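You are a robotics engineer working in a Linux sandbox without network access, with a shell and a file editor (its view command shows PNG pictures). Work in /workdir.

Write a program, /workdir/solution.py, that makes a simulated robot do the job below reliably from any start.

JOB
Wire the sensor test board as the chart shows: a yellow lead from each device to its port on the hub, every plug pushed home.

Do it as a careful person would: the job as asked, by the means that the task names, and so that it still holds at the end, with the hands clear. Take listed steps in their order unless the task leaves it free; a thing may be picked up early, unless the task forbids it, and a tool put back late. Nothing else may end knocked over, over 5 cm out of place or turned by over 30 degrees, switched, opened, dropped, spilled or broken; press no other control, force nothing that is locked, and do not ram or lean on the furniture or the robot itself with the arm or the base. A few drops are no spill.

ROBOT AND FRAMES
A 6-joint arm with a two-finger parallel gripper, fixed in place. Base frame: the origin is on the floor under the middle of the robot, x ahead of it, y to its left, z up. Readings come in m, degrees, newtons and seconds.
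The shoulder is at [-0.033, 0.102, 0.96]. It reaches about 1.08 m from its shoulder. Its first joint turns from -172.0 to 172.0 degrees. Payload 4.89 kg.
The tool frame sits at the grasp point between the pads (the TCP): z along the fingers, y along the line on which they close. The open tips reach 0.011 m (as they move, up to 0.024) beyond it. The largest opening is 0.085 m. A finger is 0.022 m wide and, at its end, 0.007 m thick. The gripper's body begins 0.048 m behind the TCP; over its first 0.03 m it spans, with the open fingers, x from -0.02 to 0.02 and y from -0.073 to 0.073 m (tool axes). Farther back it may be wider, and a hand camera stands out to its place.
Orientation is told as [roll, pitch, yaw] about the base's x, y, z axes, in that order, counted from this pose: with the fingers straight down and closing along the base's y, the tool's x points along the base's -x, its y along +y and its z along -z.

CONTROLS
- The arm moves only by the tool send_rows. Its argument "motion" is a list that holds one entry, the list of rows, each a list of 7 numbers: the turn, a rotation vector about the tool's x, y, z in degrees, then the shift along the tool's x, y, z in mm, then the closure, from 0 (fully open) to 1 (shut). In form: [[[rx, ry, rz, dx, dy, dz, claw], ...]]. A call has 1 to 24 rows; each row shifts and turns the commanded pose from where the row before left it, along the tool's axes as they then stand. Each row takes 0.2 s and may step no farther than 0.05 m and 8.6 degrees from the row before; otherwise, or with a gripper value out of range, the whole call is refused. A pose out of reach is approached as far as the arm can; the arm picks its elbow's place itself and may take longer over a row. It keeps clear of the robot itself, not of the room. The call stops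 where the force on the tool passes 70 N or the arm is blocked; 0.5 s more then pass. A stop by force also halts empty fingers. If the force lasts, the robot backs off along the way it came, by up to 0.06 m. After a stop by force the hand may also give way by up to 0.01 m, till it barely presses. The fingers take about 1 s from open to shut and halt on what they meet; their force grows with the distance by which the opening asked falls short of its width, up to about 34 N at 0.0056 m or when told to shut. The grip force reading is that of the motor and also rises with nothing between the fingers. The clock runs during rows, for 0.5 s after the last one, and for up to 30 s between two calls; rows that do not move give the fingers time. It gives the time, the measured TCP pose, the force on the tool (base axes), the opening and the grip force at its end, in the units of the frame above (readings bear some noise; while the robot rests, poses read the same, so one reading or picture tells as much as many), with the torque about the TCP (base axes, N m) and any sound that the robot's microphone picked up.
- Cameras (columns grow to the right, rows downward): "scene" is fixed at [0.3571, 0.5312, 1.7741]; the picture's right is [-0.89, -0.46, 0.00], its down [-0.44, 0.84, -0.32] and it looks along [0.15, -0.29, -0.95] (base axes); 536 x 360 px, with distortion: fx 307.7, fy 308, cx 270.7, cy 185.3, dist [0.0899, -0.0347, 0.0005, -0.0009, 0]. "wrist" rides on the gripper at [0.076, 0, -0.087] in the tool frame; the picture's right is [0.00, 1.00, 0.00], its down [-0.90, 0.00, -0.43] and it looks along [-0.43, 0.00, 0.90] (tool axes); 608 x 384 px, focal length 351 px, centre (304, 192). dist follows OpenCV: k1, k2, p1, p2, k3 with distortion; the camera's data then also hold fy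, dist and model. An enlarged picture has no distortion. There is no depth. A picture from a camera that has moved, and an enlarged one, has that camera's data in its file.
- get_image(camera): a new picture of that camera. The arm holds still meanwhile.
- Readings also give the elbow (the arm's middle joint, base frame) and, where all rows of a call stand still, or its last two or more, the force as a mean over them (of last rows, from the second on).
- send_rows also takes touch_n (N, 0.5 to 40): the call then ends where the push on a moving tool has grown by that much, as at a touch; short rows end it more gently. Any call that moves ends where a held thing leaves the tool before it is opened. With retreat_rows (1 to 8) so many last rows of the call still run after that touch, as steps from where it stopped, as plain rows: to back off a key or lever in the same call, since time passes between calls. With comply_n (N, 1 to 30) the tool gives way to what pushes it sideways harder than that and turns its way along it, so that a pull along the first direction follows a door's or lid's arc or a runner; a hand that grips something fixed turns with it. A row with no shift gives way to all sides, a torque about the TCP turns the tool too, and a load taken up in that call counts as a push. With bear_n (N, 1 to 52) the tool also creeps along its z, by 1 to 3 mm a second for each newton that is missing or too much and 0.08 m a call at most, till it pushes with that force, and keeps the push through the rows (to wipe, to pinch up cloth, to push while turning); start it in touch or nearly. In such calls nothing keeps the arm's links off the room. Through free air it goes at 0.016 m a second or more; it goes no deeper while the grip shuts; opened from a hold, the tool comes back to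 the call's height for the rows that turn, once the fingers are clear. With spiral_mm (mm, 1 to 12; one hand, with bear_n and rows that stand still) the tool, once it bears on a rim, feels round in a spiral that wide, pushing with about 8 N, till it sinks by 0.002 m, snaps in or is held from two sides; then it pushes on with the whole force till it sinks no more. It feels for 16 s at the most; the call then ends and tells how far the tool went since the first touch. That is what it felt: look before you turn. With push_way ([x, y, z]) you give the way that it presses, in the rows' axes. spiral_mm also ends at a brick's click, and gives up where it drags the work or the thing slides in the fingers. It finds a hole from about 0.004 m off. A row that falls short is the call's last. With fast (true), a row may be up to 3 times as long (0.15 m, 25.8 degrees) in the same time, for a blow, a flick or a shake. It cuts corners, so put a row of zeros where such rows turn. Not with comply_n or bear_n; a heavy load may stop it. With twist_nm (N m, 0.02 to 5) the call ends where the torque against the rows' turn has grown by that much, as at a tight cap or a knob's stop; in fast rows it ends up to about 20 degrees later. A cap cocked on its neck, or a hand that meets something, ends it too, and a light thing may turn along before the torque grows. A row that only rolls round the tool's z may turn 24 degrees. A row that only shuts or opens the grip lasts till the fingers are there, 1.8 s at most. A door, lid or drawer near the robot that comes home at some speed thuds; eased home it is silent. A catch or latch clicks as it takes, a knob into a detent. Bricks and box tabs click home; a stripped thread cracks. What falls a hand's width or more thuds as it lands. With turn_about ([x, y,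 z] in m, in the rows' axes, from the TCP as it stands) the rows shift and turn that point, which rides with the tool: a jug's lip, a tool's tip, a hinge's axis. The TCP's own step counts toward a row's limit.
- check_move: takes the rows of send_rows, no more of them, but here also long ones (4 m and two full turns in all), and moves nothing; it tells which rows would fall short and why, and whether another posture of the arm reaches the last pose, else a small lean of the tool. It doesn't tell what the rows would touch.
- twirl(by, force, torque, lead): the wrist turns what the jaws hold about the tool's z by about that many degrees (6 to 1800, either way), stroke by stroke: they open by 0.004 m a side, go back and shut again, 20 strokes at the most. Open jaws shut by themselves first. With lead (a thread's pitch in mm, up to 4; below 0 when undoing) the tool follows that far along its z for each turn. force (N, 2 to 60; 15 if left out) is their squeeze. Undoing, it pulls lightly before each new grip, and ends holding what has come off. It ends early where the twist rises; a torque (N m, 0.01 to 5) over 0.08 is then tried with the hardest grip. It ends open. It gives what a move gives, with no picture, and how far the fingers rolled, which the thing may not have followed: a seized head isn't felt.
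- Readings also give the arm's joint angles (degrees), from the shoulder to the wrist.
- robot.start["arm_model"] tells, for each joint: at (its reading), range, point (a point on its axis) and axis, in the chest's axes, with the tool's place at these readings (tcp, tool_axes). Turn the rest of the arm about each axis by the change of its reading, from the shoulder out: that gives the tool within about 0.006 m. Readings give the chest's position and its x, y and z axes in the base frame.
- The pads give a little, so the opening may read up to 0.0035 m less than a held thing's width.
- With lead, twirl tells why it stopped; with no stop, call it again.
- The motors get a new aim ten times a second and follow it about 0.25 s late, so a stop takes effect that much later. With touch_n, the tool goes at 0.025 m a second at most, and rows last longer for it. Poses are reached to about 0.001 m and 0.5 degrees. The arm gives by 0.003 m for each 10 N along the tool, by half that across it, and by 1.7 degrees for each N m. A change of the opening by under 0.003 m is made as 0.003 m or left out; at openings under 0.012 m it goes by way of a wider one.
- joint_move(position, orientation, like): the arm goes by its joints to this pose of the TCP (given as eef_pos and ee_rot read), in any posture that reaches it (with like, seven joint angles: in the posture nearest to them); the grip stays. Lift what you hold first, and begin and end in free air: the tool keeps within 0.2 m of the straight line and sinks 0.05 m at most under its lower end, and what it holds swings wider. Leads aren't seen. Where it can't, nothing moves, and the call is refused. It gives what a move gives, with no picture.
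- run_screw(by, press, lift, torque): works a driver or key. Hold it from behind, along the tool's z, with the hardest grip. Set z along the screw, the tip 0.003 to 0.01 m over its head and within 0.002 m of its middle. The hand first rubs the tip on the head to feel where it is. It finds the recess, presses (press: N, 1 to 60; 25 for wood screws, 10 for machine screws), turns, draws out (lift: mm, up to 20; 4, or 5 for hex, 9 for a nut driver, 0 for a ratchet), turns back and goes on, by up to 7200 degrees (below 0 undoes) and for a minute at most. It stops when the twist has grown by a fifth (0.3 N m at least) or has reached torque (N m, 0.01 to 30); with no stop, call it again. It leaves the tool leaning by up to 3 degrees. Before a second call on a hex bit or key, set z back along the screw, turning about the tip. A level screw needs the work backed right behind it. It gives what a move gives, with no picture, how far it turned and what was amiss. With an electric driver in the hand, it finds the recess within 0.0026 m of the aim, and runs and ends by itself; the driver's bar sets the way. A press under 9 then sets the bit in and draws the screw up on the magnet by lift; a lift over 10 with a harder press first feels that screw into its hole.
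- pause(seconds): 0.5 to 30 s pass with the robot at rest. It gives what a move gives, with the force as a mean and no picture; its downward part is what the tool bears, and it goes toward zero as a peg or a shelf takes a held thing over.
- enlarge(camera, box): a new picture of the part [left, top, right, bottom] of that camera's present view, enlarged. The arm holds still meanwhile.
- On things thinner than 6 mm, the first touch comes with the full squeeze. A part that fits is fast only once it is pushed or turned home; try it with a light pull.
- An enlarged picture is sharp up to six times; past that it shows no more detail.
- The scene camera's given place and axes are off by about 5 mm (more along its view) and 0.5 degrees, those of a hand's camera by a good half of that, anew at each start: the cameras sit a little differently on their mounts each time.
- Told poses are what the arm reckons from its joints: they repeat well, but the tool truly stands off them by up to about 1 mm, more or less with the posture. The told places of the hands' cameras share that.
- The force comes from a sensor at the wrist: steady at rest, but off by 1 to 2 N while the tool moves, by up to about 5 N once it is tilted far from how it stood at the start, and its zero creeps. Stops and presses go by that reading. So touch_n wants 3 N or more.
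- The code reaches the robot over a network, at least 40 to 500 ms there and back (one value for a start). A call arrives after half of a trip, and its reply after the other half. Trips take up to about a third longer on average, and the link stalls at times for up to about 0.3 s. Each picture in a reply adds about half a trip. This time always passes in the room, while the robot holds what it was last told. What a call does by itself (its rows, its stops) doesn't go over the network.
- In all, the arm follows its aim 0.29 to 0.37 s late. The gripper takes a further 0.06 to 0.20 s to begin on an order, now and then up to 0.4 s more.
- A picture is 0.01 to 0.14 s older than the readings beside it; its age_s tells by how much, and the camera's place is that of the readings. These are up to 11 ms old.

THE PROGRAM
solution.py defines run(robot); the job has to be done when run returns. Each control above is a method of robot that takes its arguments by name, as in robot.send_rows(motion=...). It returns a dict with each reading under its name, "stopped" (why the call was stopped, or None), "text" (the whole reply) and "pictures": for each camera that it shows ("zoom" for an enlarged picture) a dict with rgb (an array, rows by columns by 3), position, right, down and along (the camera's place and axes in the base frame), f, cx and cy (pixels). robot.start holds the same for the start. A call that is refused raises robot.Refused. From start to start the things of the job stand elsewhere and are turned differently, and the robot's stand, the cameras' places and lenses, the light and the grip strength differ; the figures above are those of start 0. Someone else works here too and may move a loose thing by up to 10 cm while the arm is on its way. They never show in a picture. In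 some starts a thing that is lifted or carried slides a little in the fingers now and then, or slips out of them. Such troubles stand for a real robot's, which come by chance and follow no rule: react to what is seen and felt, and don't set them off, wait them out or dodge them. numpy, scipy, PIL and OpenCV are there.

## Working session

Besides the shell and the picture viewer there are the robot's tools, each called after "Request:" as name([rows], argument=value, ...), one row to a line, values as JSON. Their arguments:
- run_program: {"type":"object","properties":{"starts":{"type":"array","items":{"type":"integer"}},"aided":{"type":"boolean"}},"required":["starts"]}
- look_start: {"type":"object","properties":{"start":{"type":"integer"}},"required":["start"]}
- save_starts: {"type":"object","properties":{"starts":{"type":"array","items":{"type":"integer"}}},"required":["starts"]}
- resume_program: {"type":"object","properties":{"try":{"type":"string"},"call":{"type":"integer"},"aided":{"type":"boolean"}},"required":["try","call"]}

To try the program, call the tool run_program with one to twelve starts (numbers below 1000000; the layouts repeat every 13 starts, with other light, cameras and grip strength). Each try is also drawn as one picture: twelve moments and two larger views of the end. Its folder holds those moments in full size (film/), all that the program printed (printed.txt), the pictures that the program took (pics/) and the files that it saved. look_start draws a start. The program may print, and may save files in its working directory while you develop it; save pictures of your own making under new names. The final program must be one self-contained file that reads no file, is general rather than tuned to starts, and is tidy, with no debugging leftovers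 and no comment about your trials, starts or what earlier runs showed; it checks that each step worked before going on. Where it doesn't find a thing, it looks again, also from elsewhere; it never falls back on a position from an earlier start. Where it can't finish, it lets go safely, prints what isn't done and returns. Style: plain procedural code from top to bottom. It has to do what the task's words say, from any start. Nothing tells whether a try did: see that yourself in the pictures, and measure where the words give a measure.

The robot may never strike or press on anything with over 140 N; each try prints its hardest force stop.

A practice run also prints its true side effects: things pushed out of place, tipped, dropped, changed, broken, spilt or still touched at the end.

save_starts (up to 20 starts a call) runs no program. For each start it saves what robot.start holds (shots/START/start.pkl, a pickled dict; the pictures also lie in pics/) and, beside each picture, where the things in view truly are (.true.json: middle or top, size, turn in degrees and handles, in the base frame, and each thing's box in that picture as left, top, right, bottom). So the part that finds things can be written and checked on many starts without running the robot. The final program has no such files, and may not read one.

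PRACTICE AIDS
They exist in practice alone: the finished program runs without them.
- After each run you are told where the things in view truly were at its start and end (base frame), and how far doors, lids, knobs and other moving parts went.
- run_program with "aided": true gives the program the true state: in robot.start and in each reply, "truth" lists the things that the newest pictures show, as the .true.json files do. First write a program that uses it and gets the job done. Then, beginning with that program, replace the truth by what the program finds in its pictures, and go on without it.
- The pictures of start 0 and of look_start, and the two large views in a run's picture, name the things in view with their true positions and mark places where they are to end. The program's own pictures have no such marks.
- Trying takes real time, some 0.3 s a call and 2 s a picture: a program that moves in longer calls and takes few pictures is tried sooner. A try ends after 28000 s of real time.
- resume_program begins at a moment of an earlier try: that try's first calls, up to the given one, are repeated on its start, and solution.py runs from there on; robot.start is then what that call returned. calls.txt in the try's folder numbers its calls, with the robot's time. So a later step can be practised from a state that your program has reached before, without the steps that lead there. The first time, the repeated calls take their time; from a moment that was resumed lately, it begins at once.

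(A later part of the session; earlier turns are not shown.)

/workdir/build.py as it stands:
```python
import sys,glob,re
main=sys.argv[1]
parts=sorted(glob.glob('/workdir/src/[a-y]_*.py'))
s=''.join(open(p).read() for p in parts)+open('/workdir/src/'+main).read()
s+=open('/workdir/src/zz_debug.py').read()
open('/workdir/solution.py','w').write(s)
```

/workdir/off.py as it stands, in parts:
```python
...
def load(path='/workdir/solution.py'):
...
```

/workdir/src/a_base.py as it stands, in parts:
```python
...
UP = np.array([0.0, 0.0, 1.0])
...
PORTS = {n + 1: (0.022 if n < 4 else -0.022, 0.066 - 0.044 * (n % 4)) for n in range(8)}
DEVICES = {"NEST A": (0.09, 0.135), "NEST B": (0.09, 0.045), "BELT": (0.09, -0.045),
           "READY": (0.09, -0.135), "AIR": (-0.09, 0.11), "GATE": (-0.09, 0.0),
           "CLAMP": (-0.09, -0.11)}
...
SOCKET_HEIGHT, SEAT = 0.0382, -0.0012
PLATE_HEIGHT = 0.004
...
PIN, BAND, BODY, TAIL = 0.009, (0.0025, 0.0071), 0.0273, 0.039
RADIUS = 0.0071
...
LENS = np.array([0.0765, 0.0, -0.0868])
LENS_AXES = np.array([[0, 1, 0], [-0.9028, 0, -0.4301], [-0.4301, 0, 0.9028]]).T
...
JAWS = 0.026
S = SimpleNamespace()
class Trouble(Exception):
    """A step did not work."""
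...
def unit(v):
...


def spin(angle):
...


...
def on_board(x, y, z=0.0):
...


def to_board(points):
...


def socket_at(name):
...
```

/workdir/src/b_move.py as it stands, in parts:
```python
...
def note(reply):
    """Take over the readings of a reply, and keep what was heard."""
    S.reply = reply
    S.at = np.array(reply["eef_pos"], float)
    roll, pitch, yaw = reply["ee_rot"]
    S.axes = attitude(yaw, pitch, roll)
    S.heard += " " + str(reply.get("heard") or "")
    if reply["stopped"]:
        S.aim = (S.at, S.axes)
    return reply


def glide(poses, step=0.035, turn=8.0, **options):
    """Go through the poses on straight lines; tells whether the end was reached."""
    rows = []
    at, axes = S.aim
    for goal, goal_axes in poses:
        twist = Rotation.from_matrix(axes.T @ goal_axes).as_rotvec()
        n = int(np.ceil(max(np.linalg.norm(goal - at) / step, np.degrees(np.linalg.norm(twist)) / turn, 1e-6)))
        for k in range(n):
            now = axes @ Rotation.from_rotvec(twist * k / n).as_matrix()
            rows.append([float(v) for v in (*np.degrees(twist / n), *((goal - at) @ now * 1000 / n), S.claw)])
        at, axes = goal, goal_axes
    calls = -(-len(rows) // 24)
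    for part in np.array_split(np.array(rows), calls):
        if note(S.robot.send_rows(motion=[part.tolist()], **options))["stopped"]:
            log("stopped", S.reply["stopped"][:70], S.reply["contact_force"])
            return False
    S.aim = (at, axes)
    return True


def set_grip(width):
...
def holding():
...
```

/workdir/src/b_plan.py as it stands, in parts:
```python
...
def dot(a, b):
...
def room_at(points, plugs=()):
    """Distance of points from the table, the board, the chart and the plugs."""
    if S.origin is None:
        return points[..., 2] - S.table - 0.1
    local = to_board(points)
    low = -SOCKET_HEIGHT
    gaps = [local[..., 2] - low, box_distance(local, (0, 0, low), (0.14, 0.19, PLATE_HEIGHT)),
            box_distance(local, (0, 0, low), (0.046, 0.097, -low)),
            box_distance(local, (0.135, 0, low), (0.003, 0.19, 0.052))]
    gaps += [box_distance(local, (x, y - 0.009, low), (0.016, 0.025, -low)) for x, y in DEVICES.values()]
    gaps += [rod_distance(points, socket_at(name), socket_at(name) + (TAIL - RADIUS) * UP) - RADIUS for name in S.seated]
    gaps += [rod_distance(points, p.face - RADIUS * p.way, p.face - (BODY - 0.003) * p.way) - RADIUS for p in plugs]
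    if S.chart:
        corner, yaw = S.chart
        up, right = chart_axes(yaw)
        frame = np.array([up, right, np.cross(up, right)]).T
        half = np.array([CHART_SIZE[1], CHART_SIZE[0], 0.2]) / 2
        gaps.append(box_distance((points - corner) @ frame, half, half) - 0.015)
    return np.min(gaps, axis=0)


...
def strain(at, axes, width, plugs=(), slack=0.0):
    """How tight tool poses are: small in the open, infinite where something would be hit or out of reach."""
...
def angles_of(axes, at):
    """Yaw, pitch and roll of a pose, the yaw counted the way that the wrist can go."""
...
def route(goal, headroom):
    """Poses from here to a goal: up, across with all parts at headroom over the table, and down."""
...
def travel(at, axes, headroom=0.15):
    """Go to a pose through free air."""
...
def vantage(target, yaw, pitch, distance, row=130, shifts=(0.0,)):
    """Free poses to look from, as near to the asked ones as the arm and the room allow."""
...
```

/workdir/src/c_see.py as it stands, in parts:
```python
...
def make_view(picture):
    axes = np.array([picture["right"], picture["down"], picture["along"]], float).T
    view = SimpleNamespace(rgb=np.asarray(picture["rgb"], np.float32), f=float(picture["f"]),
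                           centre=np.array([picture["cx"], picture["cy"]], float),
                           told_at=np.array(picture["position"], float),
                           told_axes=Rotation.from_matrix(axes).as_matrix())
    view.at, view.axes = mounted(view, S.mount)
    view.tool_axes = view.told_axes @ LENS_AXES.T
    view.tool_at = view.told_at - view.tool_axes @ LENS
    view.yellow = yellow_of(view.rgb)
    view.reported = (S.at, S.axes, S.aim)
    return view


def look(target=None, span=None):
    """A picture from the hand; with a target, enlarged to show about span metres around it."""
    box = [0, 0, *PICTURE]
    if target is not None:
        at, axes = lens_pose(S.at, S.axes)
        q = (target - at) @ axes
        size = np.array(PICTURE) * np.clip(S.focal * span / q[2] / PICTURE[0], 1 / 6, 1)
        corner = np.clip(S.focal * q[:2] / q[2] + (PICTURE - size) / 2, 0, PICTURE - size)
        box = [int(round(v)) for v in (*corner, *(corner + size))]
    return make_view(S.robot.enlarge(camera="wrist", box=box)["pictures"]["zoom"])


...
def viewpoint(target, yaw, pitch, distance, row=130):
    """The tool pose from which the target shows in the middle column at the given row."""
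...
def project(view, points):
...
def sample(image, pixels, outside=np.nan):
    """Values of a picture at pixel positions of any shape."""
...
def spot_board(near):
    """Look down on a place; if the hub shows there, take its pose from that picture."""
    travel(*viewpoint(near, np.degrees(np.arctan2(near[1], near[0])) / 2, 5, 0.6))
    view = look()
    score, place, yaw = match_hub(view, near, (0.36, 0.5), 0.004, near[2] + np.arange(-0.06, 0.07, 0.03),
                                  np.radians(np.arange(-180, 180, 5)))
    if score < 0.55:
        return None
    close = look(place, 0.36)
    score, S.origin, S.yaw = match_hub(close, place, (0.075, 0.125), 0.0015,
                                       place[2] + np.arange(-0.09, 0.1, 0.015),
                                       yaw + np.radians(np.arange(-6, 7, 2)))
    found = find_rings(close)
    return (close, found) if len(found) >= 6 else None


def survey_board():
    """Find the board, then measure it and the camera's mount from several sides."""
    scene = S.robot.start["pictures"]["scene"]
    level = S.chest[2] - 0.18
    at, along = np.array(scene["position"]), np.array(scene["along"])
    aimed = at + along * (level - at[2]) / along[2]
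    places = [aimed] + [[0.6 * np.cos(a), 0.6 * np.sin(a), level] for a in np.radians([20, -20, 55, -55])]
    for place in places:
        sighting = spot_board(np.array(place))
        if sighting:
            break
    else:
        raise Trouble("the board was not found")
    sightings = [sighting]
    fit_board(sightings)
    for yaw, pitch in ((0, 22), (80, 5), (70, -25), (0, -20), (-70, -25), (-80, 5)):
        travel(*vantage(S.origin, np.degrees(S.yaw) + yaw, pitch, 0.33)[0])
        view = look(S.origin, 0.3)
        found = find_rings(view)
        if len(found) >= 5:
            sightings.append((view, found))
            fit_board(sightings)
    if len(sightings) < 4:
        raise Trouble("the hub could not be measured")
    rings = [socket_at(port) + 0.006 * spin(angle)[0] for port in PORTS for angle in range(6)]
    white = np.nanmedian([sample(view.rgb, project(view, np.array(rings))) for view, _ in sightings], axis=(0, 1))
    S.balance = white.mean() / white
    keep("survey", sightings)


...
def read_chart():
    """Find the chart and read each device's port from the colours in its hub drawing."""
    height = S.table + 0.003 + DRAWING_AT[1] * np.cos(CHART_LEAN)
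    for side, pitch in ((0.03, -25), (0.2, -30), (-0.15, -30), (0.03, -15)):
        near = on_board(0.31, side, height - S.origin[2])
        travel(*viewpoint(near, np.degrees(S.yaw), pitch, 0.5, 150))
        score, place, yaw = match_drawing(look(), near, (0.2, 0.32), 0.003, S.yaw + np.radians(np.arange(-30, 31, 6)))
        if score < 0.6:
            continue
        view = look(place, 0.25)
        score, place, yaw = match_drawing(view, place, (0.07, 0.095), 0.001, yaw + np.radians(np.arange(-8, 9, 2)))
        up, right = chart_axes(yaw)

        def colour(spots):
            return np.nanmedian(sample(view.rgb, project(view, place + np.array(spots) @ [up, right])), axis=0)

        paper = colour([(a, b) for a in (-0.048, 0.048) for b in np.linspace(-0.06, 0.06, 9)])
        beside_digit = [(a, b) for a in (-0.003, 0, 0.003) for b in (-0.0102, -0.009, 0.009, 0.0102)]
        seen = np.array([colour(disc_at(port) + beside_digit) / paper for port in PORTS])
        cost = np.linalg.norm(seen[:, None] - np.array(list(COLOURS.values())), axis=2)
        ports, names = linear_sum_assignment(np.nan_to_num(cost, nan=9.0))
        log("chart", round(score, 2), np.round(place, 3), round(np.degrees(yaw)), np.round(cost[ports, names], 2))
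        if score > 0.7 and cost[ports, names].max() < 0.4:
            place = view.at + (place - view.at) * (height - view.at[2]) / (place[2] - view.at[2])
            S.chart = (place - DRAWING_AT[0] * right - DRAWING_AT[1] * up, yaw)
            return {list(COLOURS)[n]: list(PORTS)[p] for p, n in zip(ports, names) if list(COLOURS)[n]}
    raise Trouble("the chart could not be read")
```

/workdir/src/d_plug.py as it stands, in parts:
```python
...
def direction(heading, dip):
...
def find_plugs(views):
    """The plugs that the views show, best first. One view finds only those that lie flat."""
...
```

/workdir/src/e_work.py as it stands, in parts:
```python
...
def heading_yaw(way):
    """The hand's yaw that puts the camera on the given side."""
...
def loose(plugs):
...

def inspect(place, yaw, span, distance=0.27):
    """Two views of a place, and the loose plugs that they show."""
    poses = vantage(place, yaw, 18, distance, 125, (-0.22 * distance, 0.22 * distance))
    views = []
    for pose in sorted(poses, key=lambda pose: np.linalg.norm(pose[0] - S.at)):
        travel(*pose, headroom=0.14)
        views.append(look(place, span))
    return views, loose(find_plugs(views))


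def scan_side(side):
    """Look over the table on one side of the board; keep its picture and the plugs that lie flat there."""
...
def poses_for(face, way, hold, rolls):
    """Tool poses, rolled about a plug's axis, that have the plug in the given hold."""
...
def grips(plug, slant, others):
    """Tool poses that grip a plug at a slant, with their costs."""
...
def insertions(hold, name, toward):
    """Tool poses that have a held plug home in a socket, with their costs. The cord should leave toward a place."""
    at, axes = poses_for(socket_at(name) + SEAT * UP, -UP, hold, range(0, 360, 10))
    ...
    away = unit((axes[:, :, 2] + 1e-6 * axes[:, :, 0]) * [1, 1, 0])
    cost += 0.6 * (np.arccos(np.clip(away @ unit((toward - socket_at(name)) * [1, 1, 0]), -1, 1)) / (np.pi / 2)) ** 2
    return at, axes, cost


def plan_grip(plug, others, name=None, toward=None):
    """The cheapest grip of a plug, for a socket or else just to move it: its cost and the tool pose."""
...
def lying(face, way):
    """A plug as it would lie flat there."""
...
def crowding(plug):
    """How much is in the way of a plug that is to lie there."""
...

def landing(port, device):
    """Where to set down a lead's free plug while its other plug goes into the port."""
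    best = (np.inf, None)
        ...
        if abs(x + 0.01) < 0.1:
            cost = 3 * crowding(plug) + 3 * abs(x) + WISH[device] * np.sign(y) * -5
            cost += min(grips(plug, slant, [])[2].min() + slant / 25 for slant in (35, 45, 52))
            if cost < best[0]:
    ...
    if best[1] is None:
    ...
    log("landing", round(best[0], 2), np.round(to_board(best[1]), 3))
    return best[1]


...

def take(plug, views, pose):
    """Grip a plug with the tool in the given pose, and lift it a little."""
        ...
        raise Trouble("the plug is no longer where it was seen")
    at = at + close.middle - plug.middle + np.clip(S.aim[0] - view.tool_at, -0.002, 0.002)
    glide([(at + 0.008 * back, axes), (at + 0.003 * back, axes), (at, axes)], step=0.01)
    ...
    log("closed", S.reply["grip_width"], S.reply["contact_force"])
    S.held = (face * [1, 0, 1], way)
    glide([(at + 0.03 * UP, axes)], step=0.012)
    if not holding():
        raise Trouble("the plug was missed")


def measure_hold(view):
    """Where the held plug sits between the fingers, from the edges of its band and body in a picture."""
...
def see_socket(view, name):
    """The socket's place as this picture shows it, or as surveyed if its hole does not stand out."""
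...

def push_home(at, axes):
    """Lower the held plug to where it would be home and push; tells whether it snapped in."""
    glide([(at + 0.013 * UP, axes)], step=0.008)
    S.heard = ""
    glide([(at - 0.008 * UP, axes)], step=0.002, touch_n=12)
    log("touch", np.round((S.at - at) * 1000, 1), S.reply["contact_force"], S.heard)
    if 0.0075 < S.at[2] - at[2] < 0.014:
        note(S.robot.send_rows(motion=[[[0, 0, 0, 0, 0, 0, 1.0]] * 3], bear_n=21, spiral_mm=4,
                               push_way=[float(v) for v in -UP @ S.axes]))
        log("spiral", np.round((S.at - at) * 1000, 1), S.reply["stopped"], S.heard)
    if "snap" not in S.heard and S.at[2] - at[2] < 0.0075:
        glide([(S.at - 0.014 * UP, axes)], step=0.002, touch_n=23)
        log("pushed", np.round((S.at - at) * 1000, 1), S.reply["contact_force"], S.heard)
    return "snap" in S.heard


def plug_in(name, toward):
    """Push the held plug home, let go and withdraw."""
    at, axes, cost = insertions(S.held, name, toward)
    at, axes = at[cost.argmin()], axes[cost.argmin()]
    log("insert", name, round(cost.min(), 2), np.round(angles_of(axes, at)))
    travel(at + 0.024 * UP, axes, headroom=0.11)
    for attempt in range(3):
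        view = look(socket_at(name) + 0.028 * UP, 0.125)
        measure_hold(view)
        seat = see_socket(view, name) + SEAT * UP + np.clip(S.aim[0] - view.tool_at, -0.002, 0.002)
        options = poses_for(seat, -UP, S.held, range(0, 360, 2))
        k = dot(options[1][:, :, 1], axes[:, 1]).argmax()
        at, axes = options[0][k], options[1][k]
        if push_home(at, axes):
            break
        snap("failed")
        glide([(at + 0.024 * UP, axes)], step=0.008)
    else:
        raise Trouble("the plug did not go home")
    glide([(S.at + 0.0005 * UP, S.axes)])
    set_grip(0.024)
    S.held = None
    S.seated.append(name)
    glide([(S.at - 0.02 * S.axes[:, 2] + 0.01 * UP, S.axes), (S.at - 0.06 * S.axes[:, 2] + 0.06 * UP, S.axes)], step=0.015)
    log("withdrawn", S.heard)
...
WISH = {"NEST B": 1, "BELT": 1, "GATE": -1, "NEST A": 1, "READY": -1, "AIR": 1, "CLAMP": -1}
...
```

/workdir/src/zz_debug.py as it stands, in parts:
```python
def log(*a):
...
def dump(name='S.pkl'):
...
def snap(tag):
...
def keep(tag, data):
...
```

View /workdir/v/m.png

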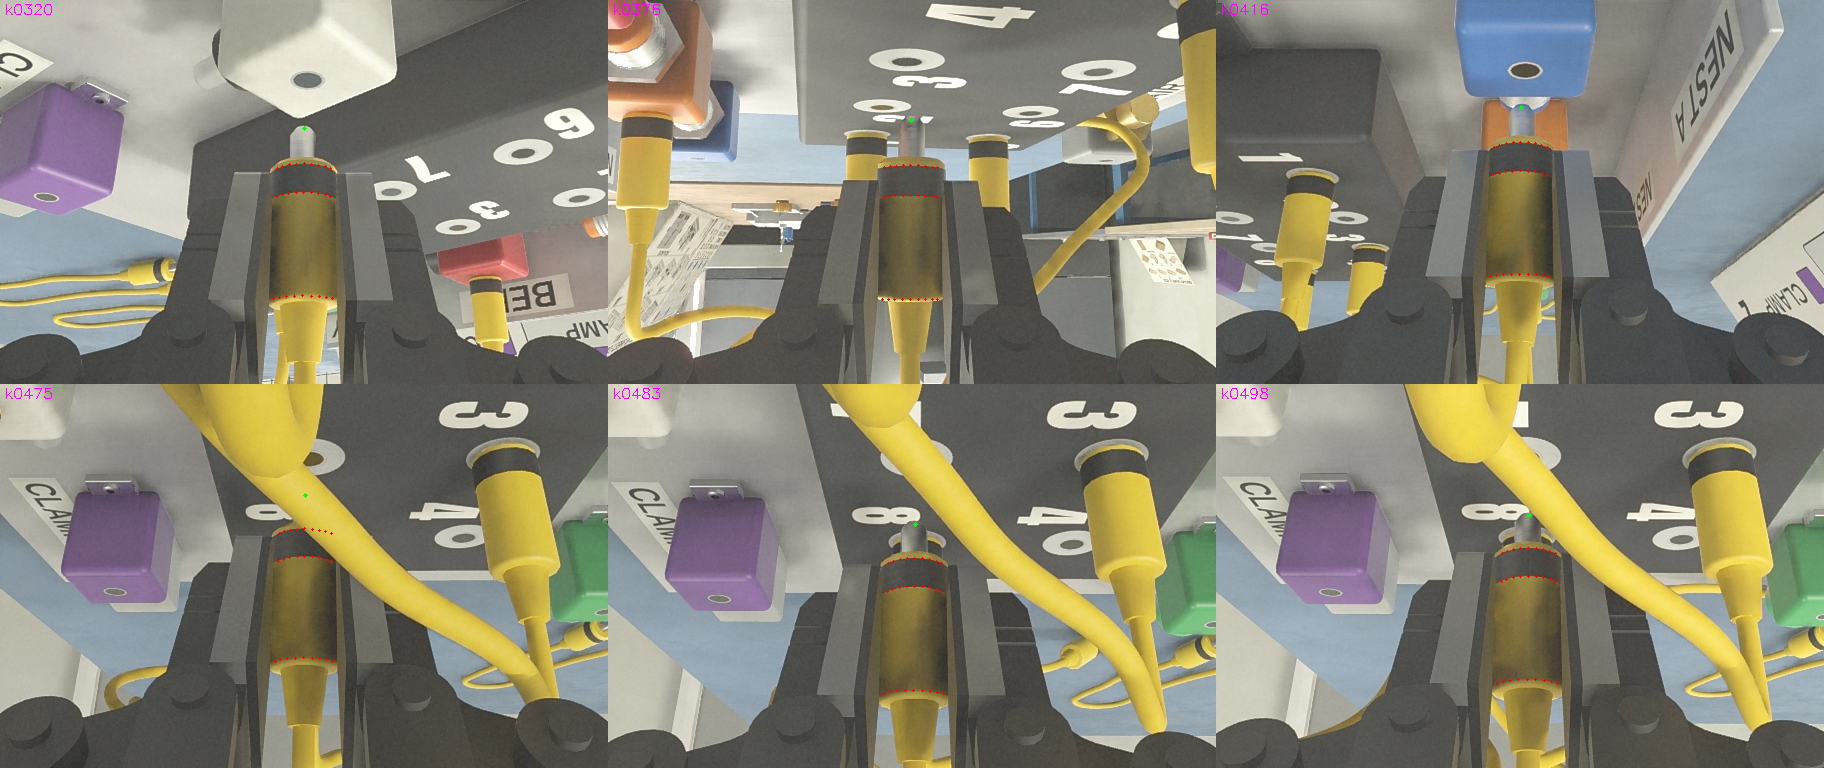

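```bash
cd /workdir; awk '$2>470 && $2<484' runs/015_start0/calls.txt; cat > src/z_probe.py <<'E'
def run(robot):
    import pickle
    vars(S).update(pickle.load(open('/workdir/runs/015_start0/S.pkl','rb')))
    S.robot=robot; S.claw=1.0; note(robot.start); S.aim=(S.at,S.axes)
    at,axes=S.aim
    f0=np.array(robot.pause(seconds=0.5)['contact_force']); t0=np.array(S.reply['ft_torque'])
    print(S.at,socket_at(7),f0,t0)
    for d in (0.011,0.014,0.016,0.018,0.020,0.022,0.024,0.026,0.028):
        glide([(at-d*UP,axes)],step=0.004)
        r=note(robot.pause(seconds=0.5)); print(d,np.round((S.at-at)*1000,1),np.round(r['contact_force']-f0,1),np.round(r['ft_torque']-t0,2),S.heard.strip())
    look(); look(socket_at(7)+0.01*UP,0.07)
E
python3 build.py z_probe.py
```

```text
228 473.4 s send_rows
229 475.4 s send_rows
230 475.7 s enlarge
231 477.0 s send_rows
232 479.0 s send_rows
233 481.2 s send_rows
234 481.6 s enlarge
235 483.4 s send_rows
236 483.8 s enlarge
```

Request:
resume_program(try="runs/015_start0", call=229, aided=true)

```text
start 0: the program ran to its end; ended at 500 s after 21 calls; force stops 0; side effects: tb lead5 a is still touched; tb lead2 is still touched; picture: runs/016_start0/film.png
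truly, at the start (base frame, m): yellow lead middle [0.498, 0.583, 0.743]; yellow plug middle [0.48, 0.483, 0.747], turned 8.0 degrees; yellow plug middle [0.52, 0.483, 0.747], turned 172.0 degrees; yellow lead middle [0.587, 0.556, 0.743]; yellow plug middle [0.556, 0.459, 0.747], turned 0.0 degrees; yellow plug middle [0.596, 0.454, 0.747], turned 165.0 degrees; yellow lead middle [0.689, 0.566, 0.743]; yellow plug middle [0.644, 0.475, 0.747], turned -9.0 degrees; yellow plug middle [0.682, 0.465, 0.747], turned 156.0 degrees; yellow lead middle [0.813, 0.547, 0.743]; yellow plug middle [0.767, 0.456, 0.747], turned -9.0 degrees; yellow plug middle [0.805, 0.446, 0.747], turned 155.0 degrees; yellow lead middle [0.517, -0.128, 0.743]; yellow plug middle [0.517, -0.026, 0.747], turned -3.0 degrees; yellow plug middle [0.556, -0.033, 0.747], turned 155.0 degrees; yellow lead middle [0.604, -0.138, 0.743]
truly, at the end (base frame, m): yellow lead middle [0.585, 0.315, 0.825]; yellow plug middle [0.533, 0.276, 0.792], turned -69.0 degrees; yellow plug middle [0.645, 0.255, 0.792], turned 34.0 degrees; yellow lead middle [0.626, 0.253, 0.858]; yellow plug middle [0.577, 0.276, 0.792], turned -90.0 degrees; yellow plug middle [0.646, 0.164, 0.793], turned -25.0 degrees; yellow lead middle [0.572, 0.285, 0.823]; yellow plug middle [0.577, 0.188, 0.792], turned -74.0 degrees; yellow plug middle [0.645, 0.346, 0.793], turned 123.0 degrees; yellow lead middle [0.813, 0.547, 0.743]; yellow plug middle [0.767, 0.456, 0.747], turned -9.0 degrees; yellow plug middle [0.805, 0.446, 0.747], turned 155.0 degrees; yellow lead middle [0.509, 0.132, 0.817]; yellow plug middle [0.533, 0.144, 0.792], turned -61.0 degrees; yellow plug middle [0.465, 0.21, 0.792], turned -81.0 degrees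; yellow lead middle [0.551, 0.088, 0.784]
[0.5319 0.2048 0.8274] [0.53176129 0.18781164 0.77807479] [ 0.2  0.2 -0.9] [-0.06 -0.04 -0.04]
0.011 [ -0.6  -0.3 -10.9] [-0.1 -0.5  0.8] [ 0.13 -0.01  0.02] 
0.014 [  0.3  -0.5 -12.3] [ 1.1 -1.6  4.4] [-0.09 -0.08  0.03] 
0.016 [  0.5  -0.1 -13. ] [-1.  -3.9  8.4] [-0.16 -0.04  0.03] 
0.018 [  0.2  -0.1 -14.4] [ 1.1 -3.1  9.9] [-0.15 -0.1   0.04] 
0.02 [  0.5  -0.3 -15.4] [-3.1 -2.4 13.9] [-0.19  0.07 -0.02] 
0.022 [  0.2  -0.5 -18.9] [ 0.1 -0.7  9.5] [-0.1  -0.1   0.06] snap
0.024 [  0.5   0.  -19.7] [-1.  -4.  11.6] [-0.24 -0.01  0.02] snap
0.026 [  0.5   0.  -19.7] [-1.2 -1.1 16.3] [-0.22 -0.03  0.02] snap
0.028 [  0.7   0.1 -19.9] [-2.7 -2.3 24.1] [-0.32 -0.03  0.04] snap
```

```bash
cd /workdir; cat > src/z_probe.py <<'E'
def run(robot):
    import pickle
    vars(S).update(pickle.load(open('/workdir/runs/015_start0/S.pkl','rb')))
    S.robot=robot; S.claw=1.0; note(robot.start); S.aim=(S.at,S.axes)
    at0,axes=S.aim
    f0=np.array(robot.pause(seconds=0.5)['contact_force'])
    for off in ((0,0),(1,0),(-1,0),(0,1),(0,-1),(2,0),(-2,0),(0,2),(0,-2),(0,0)):
        at=at0+[off[0]/1000,off[1]/1000,-0.0197]
        glide([(at+0.013*UP,axes)],step=0.004); S.heard=''
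        out=[]
        for d in (0.006,0.003,0.0,-0.0015,-0.003,-0.0045):
            glide([(at+d*UP,axes)],step=0.002)
            out.append("%.1f(%.0f %.0f %.0f)"%((S.at-at)[2]*1000,*(S.reply['contact_force']-f0)))
            if 'snap' in S.heard: break
        print(off,*out,S.heard.strip(),np.round((S.at-at0)[:2]*1000,1))
        glide([(at+0.013*UP,axes)],step=0.003)
E
python3 build.py z_probe.py
```

```text
(no output)
```

Request:
resume_program(try="runs/015_start0", call=229, aided=true)

```text
start 0: the program ran to its end; ended at 589 s after 79 calls; force stops 0; side effects: tb lead5 a is still touched; picture: runs/017_start0/film.png
truly, at the start (base frame, m): yellow lead middle [0.498, 0.583, 0.743]; yellow plug middle [0.48, 0.483, 0.747], turned 8.0 degrees; yellow plug middle [0.52, 0.483, 0.747], turned 172.0 degrees; yellow lead middle [0.587, 0.556, 0.743]; yellow plug middle [0.556, 0.459, 0.747], turned 0.0 degrees; yellow plug middle [0.596, 0.454, 0.747], turned 165.0 degrees; yellow lead middle [0.689, 0.566, 0.743]; yellow plug middle [0.644, 0.475, 0.747], turned -9.0 degrees; yellow plug middle [0.682, 0.465, 0.747], turned 156.0 degrees; yellow lead middle [0.813, 0.547, 0.743]; yellow plug middle [0.767, 0.456, 0.747], turned -9.0 degrees; yellow plug middle [0.805, 0.446, 0.747], turned 155.0 degrees; yellow lead middle [0.517, -0.128, 0.743]; yellow plug middle [0.517, -0.026, 0.747], turned -3.0 degrees; yellow plug middle [0.556, -0.033, 0.747], turned 155.0 degrees; yellow lead middle [0.604, -0.138, 0.743]
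truly, at the end (base frame, m): yellow lead middle [0.586, 0.315, 0.825]; yellow plug middle [0.533, 0.276, 0.792], turned -69.0 degrees; yellow plug middle [0.645, 0.255, 0.792], turned 34.0 degrees; yellow lead middle [0.626, 0.253, 0.858]; yellow plug middle [0.577, 0.276, 0.792], turned -90.0 degrees; yellow plug middle [0.646, 0.164, 0.793], turned -25.0 degrees; yellow lead middle [0.571, 0.285, 0.828]; yellow plug middle [0.577, 0.188, 0.792], turned -74.0 degrees; yellow plug middle [0.645, 0.345, 0.793], turned 123.0 degrees; yellow lead middle [0.813, 0.547, 0.743]; yellow plug middle [0.767, 0.456, 0.747], turned -9.0 degrees; yellow plug middle [0.805, 0.446, 0.747], turned 155.0 degrees; yellow lead middle [0.512, 0.133, 0.821]; yellow plug middle [0.465, 0.21, 0.792], turned -81.0 degrees; yellow lead middle [0.552, 0.092, 0.793]; yellow plug middle [0.532, 0.191, 0.81], turned -88.0 degrees
(0, 0) 7.4(0 -2 4) 6.5(-1 -4 9) 4.7(1 -3 12) 4.0(-4 -2 15) 0.5(0 -1 10) snap [ 0.4 -0.2]
(1, 0) 7.8(-2 -2 4) 6.3(-3 -2 8) 4.8(-4 -2 12) 4.2(-4 -2 15) 1.2(-3 -2 10) snap [ 0.7 -0.3]
(-1, 0) 8.2(2 -2 4) 6.7(2 -2 7) 5.1(1 -3 10) 4.5(0 -3 12) 3.8(-0 -4 14) 0.6(2 -3 10) snap [0.2 0.3]
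(0, 1) 8.5(1 -2 2) 6.5(-1 -2 6) 5.1(-1 -1 11) 4.8(-3 -2 14) 4.6(-2 -1 16) 4.3(-2 -2 19)  [0.4 1.6]
(0, -1) 8.0(0 -0 2) 7.0(-0 -0 5) 5.2(0 -1 10) 4.7(-0 -1 12) 4.1(-0 -1 13) 0.5(2 -1 9) snap [0.4 0. ]
(2, 0) 9.1(-3 -2 3) 7.0(-4 -2 5) 5.1(-5 -2 8) 4.5(-5 -2 11) 4.0(-6 -3 14) 3.5(-6 -3 17)  [1.1 0.5]
(-2, 0) 9.0(-1 -1 4) 8.9(-2 -2 12) 8.8(-4 -3 17) 8.7(-6 -1 22) 8.7(-7 -1 25) 8.0(-7 -0 26)  [-2.3  2.6]
(0, 2) 8.8(-1 -1 -0) 7.5(-0 -1 4) 5.5(-1 -4 9) 5.3(-1 -4 12) 5.1(-2 -4 14) 4.5(-2 -4 17)  [0.5 2.9]
(0, -2) 9.1(-1 -0 0) 7.8(-1 -0 4) 6.6(-2 3 10) 4.7(-1 4 8) 4.4(-2 2 10) 3.9(0 3 12)  [0.3 1.5]
(0, 0) 9.1(-0 0 0) 7.4(2 -2 2) 5.4(2 -0 6) 4.8(-1 -2 8) 4.4(1 -1 11) 4.0(-2 -2 14)  [0.3 1.5]
```

```bash
cd /workdir; python3 - <<'E'
p='src/c_see.py';s=open(p).read()
s=s.replace('''    return make_view(S.robot.enlarge(camera="wrist", box=box)["pictures"]["zoom"])
''','''    view = make_view(S.robot.enlarge(camera="wrist", box=box)["pictures"]["zoom"])
    if np.linalg.norm(S.aim[0] - view.tool_at) > 0.0025:
        log("drift", np.round((S.aim[0] - view.tool_at) * 1000, 1))
    S.aim = (view.tool_at, view.tool_axes)
    return view
''').replace("    view.reported = (S.at, S.axes, S.aim)\n","").replace('''    keep("survey", sightings)\n''','')
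s=s.replace("travel(*viewpoint(near, np.degrees(np.arctan2(near[1], near[0])) / 2, 5, 0.6))","travel(*vantage(near, np.degrees(np.arctan2(near[1], near[0])) / 2, 5, 0.6)[0])")
s=s.replace("travel(*viewpoint(near, np.degrees(S.yaw), pitch, 0.5, 150))","travel(*vantage(near, np.degrees(S.yaw), pitch, 0.5, 150)[0])")
open(p,'w').write(s)
p='src/b_move.py';s=open(p).read()
s=s.replace('''    S.heard += " " + str(reply.get("heard") or "")
''','''    S.heard += str(reply.get("heard") or "")
    log("HEARD", reply["heard"]) if reply.get("heard") and reply["heard"] != "snap" else None
    S.popped |= "pop" in str(reply.get("heard"))
''').replace('''            log("stopped", S.reply["stopped"][:70], S.reply["contact_force"])
''','''            log("STOPPED", S.reply["stopped"][:70], S.reply["contact_force"]) if "touch_n" not in options else None
''')
open(p,'w').write(s)
p='src/b_plan.py';s=open(p).read()
s=s.replace("socket_at(name) + (TAIL - RADIUS) * UP)","socket_at(name) + (TAIL + 0.005) * UP)")
open(p,'w').write(s)

p='src/e_work.py';s=open(p).read()
s=s[:s.index('def push_home(')]
s=s.replace(" + np.clip(S.aim[0] - view.tool_at, -0.002, 0.002)","")
s=s.replace("def take(plug, views, pose):","def take(plug, pose):")
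s=s.replace('''    S.held = (face * [1, 0, 1], way)
''','''    S.held = (face * [1, 0, 1], way)
    S.stray = plug.middle
''')
s=s.replace('''def inspect(place, yaw, span, distance=0.27):
    """Two views of a place, and the loose plugs that they show."""''','''def inspect(place, yaw, span, distance=0.27):
    """The loose plugs round a place, from two views."""''').replace("    return views, loose(find_plugs(views))","    plugs = loose(find_plugs(views))\n    log('found', [(*np.round(to_board(p.face) * 100).astype(int).tolist(), round(np.degrees(np.arctan2(p.way[1], p.way[0]))), round(np.degrees(np.arcsin(-p.way[2]))), round(p.score, 2)) for p in plugs])\n    return plugs")
s=s.replace('''            cost = 3 * crowding(plug) + 3 * abs(x) + WISH[device] * np.sign(y) * -5
''','''            cost = 2 * crowding(plug) + 60 * x ** 2 + 3 * (side * y < 0) + sum(
                2 * np.exp(-np.linalg.norm(plug.face - tried) / 0.05) for tried in S.landings)
''').replace("def landing(port, device):","def landing(port, side):").replace('''    return best[1]
''','''    S.landings.append(best[1])
    return best[1]
''')
s=s.replace('''    cost += 0.6 * (np.arccos''','''    eyes = at + axes @ (LENS + 0.02 * LENS_AXES[:, 2])
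    cost += sum(0.5 * np.exp(-np.linalg.norm(eyes - socket_at(n) - 0.06 * UP, axis=1) / 0.03) for n in S.seated)
    cost += 0.6 * (np.arccos''')
s+='''def push_home(at, axes):
    """Lower the held plug to where it would be home and push; tells whether it snapped in."""
    glide([(at + 0.013 * UP, axes)], step=0.008)
    S.heard = ""
    glide([(at - 0.008 * UP, axes)], step=0.002, touch_n=12)
    log("touch", np.round((S.at - at) * 1000, 1), S.heard)
    if 0.0075 < S.at[2] - at[2] < 0.014:
        note(S.robot.send_rows(motion=[[[0, 0, 0, 0, 0, 0, 1.0]] * 3], bear_n=21, spiral_mm=4,
                               push_way=[float(v) for v in -UP @ S.axes]))
        log("SPIRAL", np.round((S.at - at) * 1000, 1), S.reply["stopped"][:50], S.heard)
    for force in (22, 31):
        if "snap" not in S.heard and S.at[2] - at[2] < 0.0075:
            glide([(S.at - 0.0007 * force * UP, axes)], step=0.002, touch_n=force)
            log("pushed", force, np.round((S.at - at) * 1000, 1), S.heard)
    return "snap" in S.heard


def withdraw():
    """Open the fingers a little and draw them back from the plug."""
    glide([(S.at + 0.0005 * UP, S.axes)])
    set_grip(JAWS)
    S.held = None
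    back = -S.axes[:, 2]
    glide([(S.at + 0.02 * back + 0.01 * UP, S.axes), (S.at + 0.06 * back + 0.06 * UP, S.axes)], step=0.015)


def plug_in(name, toward):
    """Push the held plug home, let go and withdraw."""
    tried = []
    for attempt in range(4):
        places, turns, cost = insertions(S.held, name, toward)
        cost += sum(np.clip(turns[:, :, 1] @ closing - 0.8, 0, 1) * 5 for closing in tried[1:])
        if not np.isfinite(cost.min()):
            raise Trouble("the plug cannot be brought to its socket as it is held")
        at, axes = places[cost.argmin()], turns[cost.argmin()]
        log("insert", name, round(cost.min(), 2), np.round(angles_of(axes, at)))
        if attempt == 1:
            glide([(at + 0.024 * UP, axes)], step=0.008)
        else:
            aside = 0.012 * axes[:, 1] * (0, 0, 1, -1)[attempt]
            travel(at + 0.024 * UP + aside, axes, headroom=0.11)
            glide([(at + 0.024 * UP, axes)], step=0.008) if attempt else None
        view = look(socket_at(name) + 0.028 * UP, 0.125)
        measure_hold(view)
        places, turns = poses_for(see_socket(view, name) + SEAT * UP, -UP, S.held, range(0, 360, 2))
        k = dot(turns[:, :, 1], axes[:, 1]).argmax()
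        if push_home(places[k], turns[k]):
            S.seated.append(name)
            S.stray = None
            withdraw()
            return
        snap("failed")
        tried.append(axes[:, 1])
        glide([(S.at + 0.015 * UP, S.axes)], step=0.005)
    raise Trouble("the plug did not go home")


def lay_out(name, spot):
    """Lift the whole lead, set its free plug down at the spot and lead the held one toward its socket."""
    at, axes, cost = insertions(S.held, name, spot)
    at, axes = at[cost.argmin()], axes[cost.argmin()]
    grip = at - socket_at(name)
    inward = unit((socket_at(name) - spot) * [1, 1, 0])
    travel(spot + grip + 0.03 * inward + 0.32 * UP, axes, headroom=0.32)
    note(S.robot.pause(seconds=1.0))
    glide([(spot + grip + out * inward + up * UP, axes) for out, up in ((0.03, 0.25), (0.11, 0.225))]
          + [(at + 0.1 * UP, axes)], step=0.02)
    if not holding():
        raise Trouble("the plug slipped out of the fingers")


def put_down(choices):
    """Lay the held plug flat at the best of the given places, and let go."""
    options = []
    now = S.axes @ S.held[1]
    for plug in choices:
        at, axes = poses_for(plug.face + 0.001 * UP, plug.way, S.held, (0, 180))
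        cost = strain(at, axes, JAWS, slack=0.003) + 1 - axes[:, :, 1] @ S.axes[:, 1] + 0.5 * (1 - plug.way @ now)
        cost += 3 * crowding(plug) + 2 * np.linalg.norm(plug.face - S.at)
        if np.isfinite(cost.min()):
            farther = lying(plug.face - 0.025 * plug.way, plug.way)
            cost += min(9, *(grips(plug, slant, [])[2].min() + grips(farther, slant, [])[2].min() + slant / 25 for slant in (35, 45)))
            options.append((cost.min(), at[cost.argmin()], axes[cost.argmin()], plug))
    if not options:
        raise Trouble("there is no place to lay the plug")
    cost, at, axes, plug = min(options, key=lambda option: option[0])
    log("PUT DOWN", round(cost, 2), np.round(to_board(plug.face), 3), np.round(plug.way, 2))
    travel(at + 0.02 * UP, axes, headroom=0.06)
    glide([(at, axes)], step=0.004, touch_n=5)
    withdraw()
    S.stray = plug.middle
    return plug


def beside_board(side):
    """Places for a loose lead's plug next to the board."""
    return [lying(on_board(x, side * y), spin(S.yaw) @ direction(np.radians(heading * side), 0))
            for x, y, heading in product((-0.07, -0.02, 0.03, 0.08), (0.17, 0.22, 0.26), (-40, -65, -90))]


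def round_socket(name):
    """Places for the free plug of a lead that is in this socket."""
    ways = direction(np.radians(np.arange(0, 360, 12)), 0)
    places = [lying(socket_at(name) + far * way, way) for way in ways for far in (0.2, 0.25)]
    return [p for p in places if abs(to_board(p.face)[0]) < 0.1 and abs(to_board(p.face)[1]) > 0.16]


def pick_up(plug, others, name, toward, places):
    """Grip a plug so that it can go into the socket; one that lies badly is first moved to one of the places."""
    for _ in range(3):
        pose = plan_grip(plug, others, name, toward)[1]
        if pose:
            return take(plug, pose)
        pose = plan_grip(plug, others)[1]
        if pose is None:
            break
        take(plug, pose)
        laid = put_down(places)
        plug, others = nearest(inspect(laid.middle, heading_yaw(laid.way), 0.22), laid.middle, 0.08)
    S.shunned.append(plug.middle)
    raise Trouble("the plug cannot be gripped where it lies")


def nearest(plugs, place, within):
    """The plug nearest to a place, and the others."""
    plugs = sorted(plugs, key=lambda p: np.linalg.norm(p.middle - place))
    if not plugs or np.linalg.norm(plugs[0].middle - place) > within:
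        raise Trouble("the plug is no longer where it was seen")
    return plugs[0], plugs[1:]


def search(first, wanted):
    """Look at the first place and then all over the board until wanted plugs show; gives those and all seen."""
    places = [on_board(x, y, -0.02) for y in (0.1, -0.1, 0.28, -0.28) for x in (-0.07, 0.1)]
    places.sort(key=lambda place: np.linalg.norm(place - (S.origin if first is None else first)))
    for place in places if first is None else [np.array([*first[:2], S.table + 0.015]), *places]:
        plugs = inspect(place, -80 * np.sign(to_board(place)[1]), 0.4, 0.32)
        if any(wanted(p) for p in plugs):
            return [p for p in plugs if wanted(p)], plugs
    return [], []


def start_lead(port, side):
    """Take a loose lead, lay it out toward the given side and push its first plug into the port."""
    def fresh(plug):
        return all(np.linalg.norm(plug.middle - place) > 0.01 for place in S.shunned)

    plugs = []
    if S.stray is not None and np.all(np.abs(to_board(S.stray)[:2]) < (0.25, 0.25)):
        plugs = [p for p in inspect(np.array([*S.stray[:2], S.table + 0.015]), -80 * side, 0.45, 0.33)
                 if fresh(p) and abs(to_board(p.face)[1]) < 0.2]
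    for where in (side, -side):
        plugs = plugs or [p for p in scan_side(where) if fresh(p)]
    plugs = plugs or search(S.stray, fresh)[0]
    if not plugs:
        S.shunned.clear()
        raise Trouble("no loose lead was found")
    spot = landing(port, side)
    plug = min(plugs, key=lambda p: min(plan_grip(p, [q for q in plugs if q is not p], port, spot)[0], 5)
               + 8 * np.linalg.norm(p.face - spot))
    plug, others = nearest(inspect(plug.middle, heading_yaw(plug.way), 0.18), plug.middle, 0.03)
    pick_up(plug, others, port, spot, beside_board(np.sign(to_board(plug.face)[1])))
    lay_out(port, spot)
    plug_in(port, spot)
    S.stray = spot


def finish_lead(name, anchor):
    """Find the free plug of the lead that is in the anchor socket, and push it into the named one."""
    def doubt(plug):
        out = (plug.face - socket_at(anchor)) * [1, 1, 0]
        rested = any(np.linalg.norm(plug.middle - p.middle) < 0.008 and plug.way @ p.way > 0.9
                     for view in S.sides.values() for p in view.plugs)
        beyond = abs(to_board(plug.face)[1]) > 0.2
        return 5 * rested + 5 * (np.linalg.norm(out) > 0.345) + beyond * (1 - plug.way @ unit(out))

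    wanted, plugs = search(S.stray, lambda p: doubt(p) < 1.3)
    snap("lying")
    if not wanted:
        raise Trouble("the lead's free plug was not found")
    plug = min(wanted, key=doubt)
    pick_up(plug, [p for p in plugs if p is not plug], name, socket_at(anchor), round_socket(anchor))
    plug_in(name, socket_at(anchor))


def check_plugs():
    """Look at the plugs from two sides, and strike those from the list that do not sit at their depth."""
    S.popped = False
    shares = []
    for yaw, pitch in ((0, 8), (85, 8), (-85, 8)):
        travel(*vantage(S.origin + 0.02 * UP, np.degrees(S.yaw) + yaw, pitch, 0.42, 110)[0])
        view = look(S.origin + 0.02 * UP, 0.48)
        row = []
        for name in S.seated:
            front = unit((view.at - socket_at(name)) * [1, 1, 0])
            rim = 0.007 * np.array([spin(angle) @ front for angle in (-0.6, 0, 0.6)])
            points = socket_at(name) + rim + np.array([0.011, 0.014, 0.02])[:, None, None] * UP
            row.append(sample(view.yellow, project(view, points)).mean(1).min())
        shares.append(row)
    log("check", S.seated, np.round(shares, 1).tolist())
    missing = [name for name, seen in zip(S.seated, np.transpose(shares)) if np.sum(seen < 0.4) >= 2]
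    S.seated = [name for name in S.seated if name not in missing]
    S.stray = socket_at(missing[0]) if missing else S.stray


def let_go():
    """After trouble: set down what the hand still holds, open it and rise."""
    if S.held and not holding():
        S.stray = S.at
    elif S.held:
        side = 1 if to_board(S.at)[1] > 0 else -1
        S.stray = on_board(0, side * 0.15, PLATE_HEIGHT - SOCKET_HEIGHT)
        at, axes = poses_for(S.stray + 0.02 * UP, -UP, S.held, range(0, 360, 10))
        cost = np.minimum(strain(at, axes, JAWS), 9) - axes[:, :, 1] @ S.axes[:, 1]
        glide(route((at[cost.argmin()] + 0.01 * UP, axes[cost.argmin()]), 0.11))
        glide([(S.at - 0.025 * UP, S.axes)], step=0.004, touch_n=5)
    withdraw()


def wire(device, port):
    """Connect a device to its port, with fresh tries after trouble."""
    side = np.sign(PORTS[port][1] if abs(PORTS[port][1]) > 0.04 else DEVICES[device][1] or PORTS[port][1])
    S.landings = []
    for _ in range(8):
        try:
            if port not in S.seated and device not in S.seated:
                start_lead(port, side)
            for name, anchor in ((device, port), (port, device)):
                if name not in S.seated:
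                    finish_lead(name, anchor)
            return
        except Trouble as trouble:
            log("TROUBLE", trouble)
            snap("trouble")
            let_go()
            if S.popped:
                check_plugs()


'''
open(p,'w').write(s)
E
cat > src/z_main.py <<'E'
def run(robot):
    S.robot, S.chest, S.focal = robot, np.array(robot.start["chest position"]), robot.start["pictures"]["wrist"]["f"]
    S.table, S.origin, S.chart = S.chest[2] - 0.22, None, None
    S.mount, S.balance = np.zeros(6), np.ones(3)
    S.claw, S.held, S.heard, S.popped = 0.0, None, "", False
    S.seated, S.sides, S.shunned, S.stray = [], {}, [], None
    note(robot.start)
    S.aim = (S.at, S.axes)
    pairs = {}
    try:
        survey_board()
        pairs = read_chart()
        dump()
        set_grip(JAWS)
        scan_side(-1)
        order = sorted(pairs, key=lambda device: (-abs(PORTS[pairs[device]][1]), abs(DEVICES[device][1]) > 0.05, -DEVICES[device][0]))
        for _ in range(3):
            for device in order:
                if device not in S.seated or pairs[device] not in S.seated:
                    log("=====", device)
                    dump(f"S{S.reply['time_s']:04.0f}.pkl")
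                    wire(device, pairs[device])
                    if S.popped:
                        check_plugs()
            check_plugs()
            if len(S.seated) == 2 * len(DEVICES):
                break
    except Trouble as trouble:
        print("Stopped:", trouble)
        let_go()
    for device in DEVICES:
        if device not in S.seated or pairs[device] not in S.seated:
            print("Not done: the lead of", device)
    print("\n" * 3, "SEATED", len(S.seated))
E
python3 build.py z_main.py
```

```text
(no output)
```

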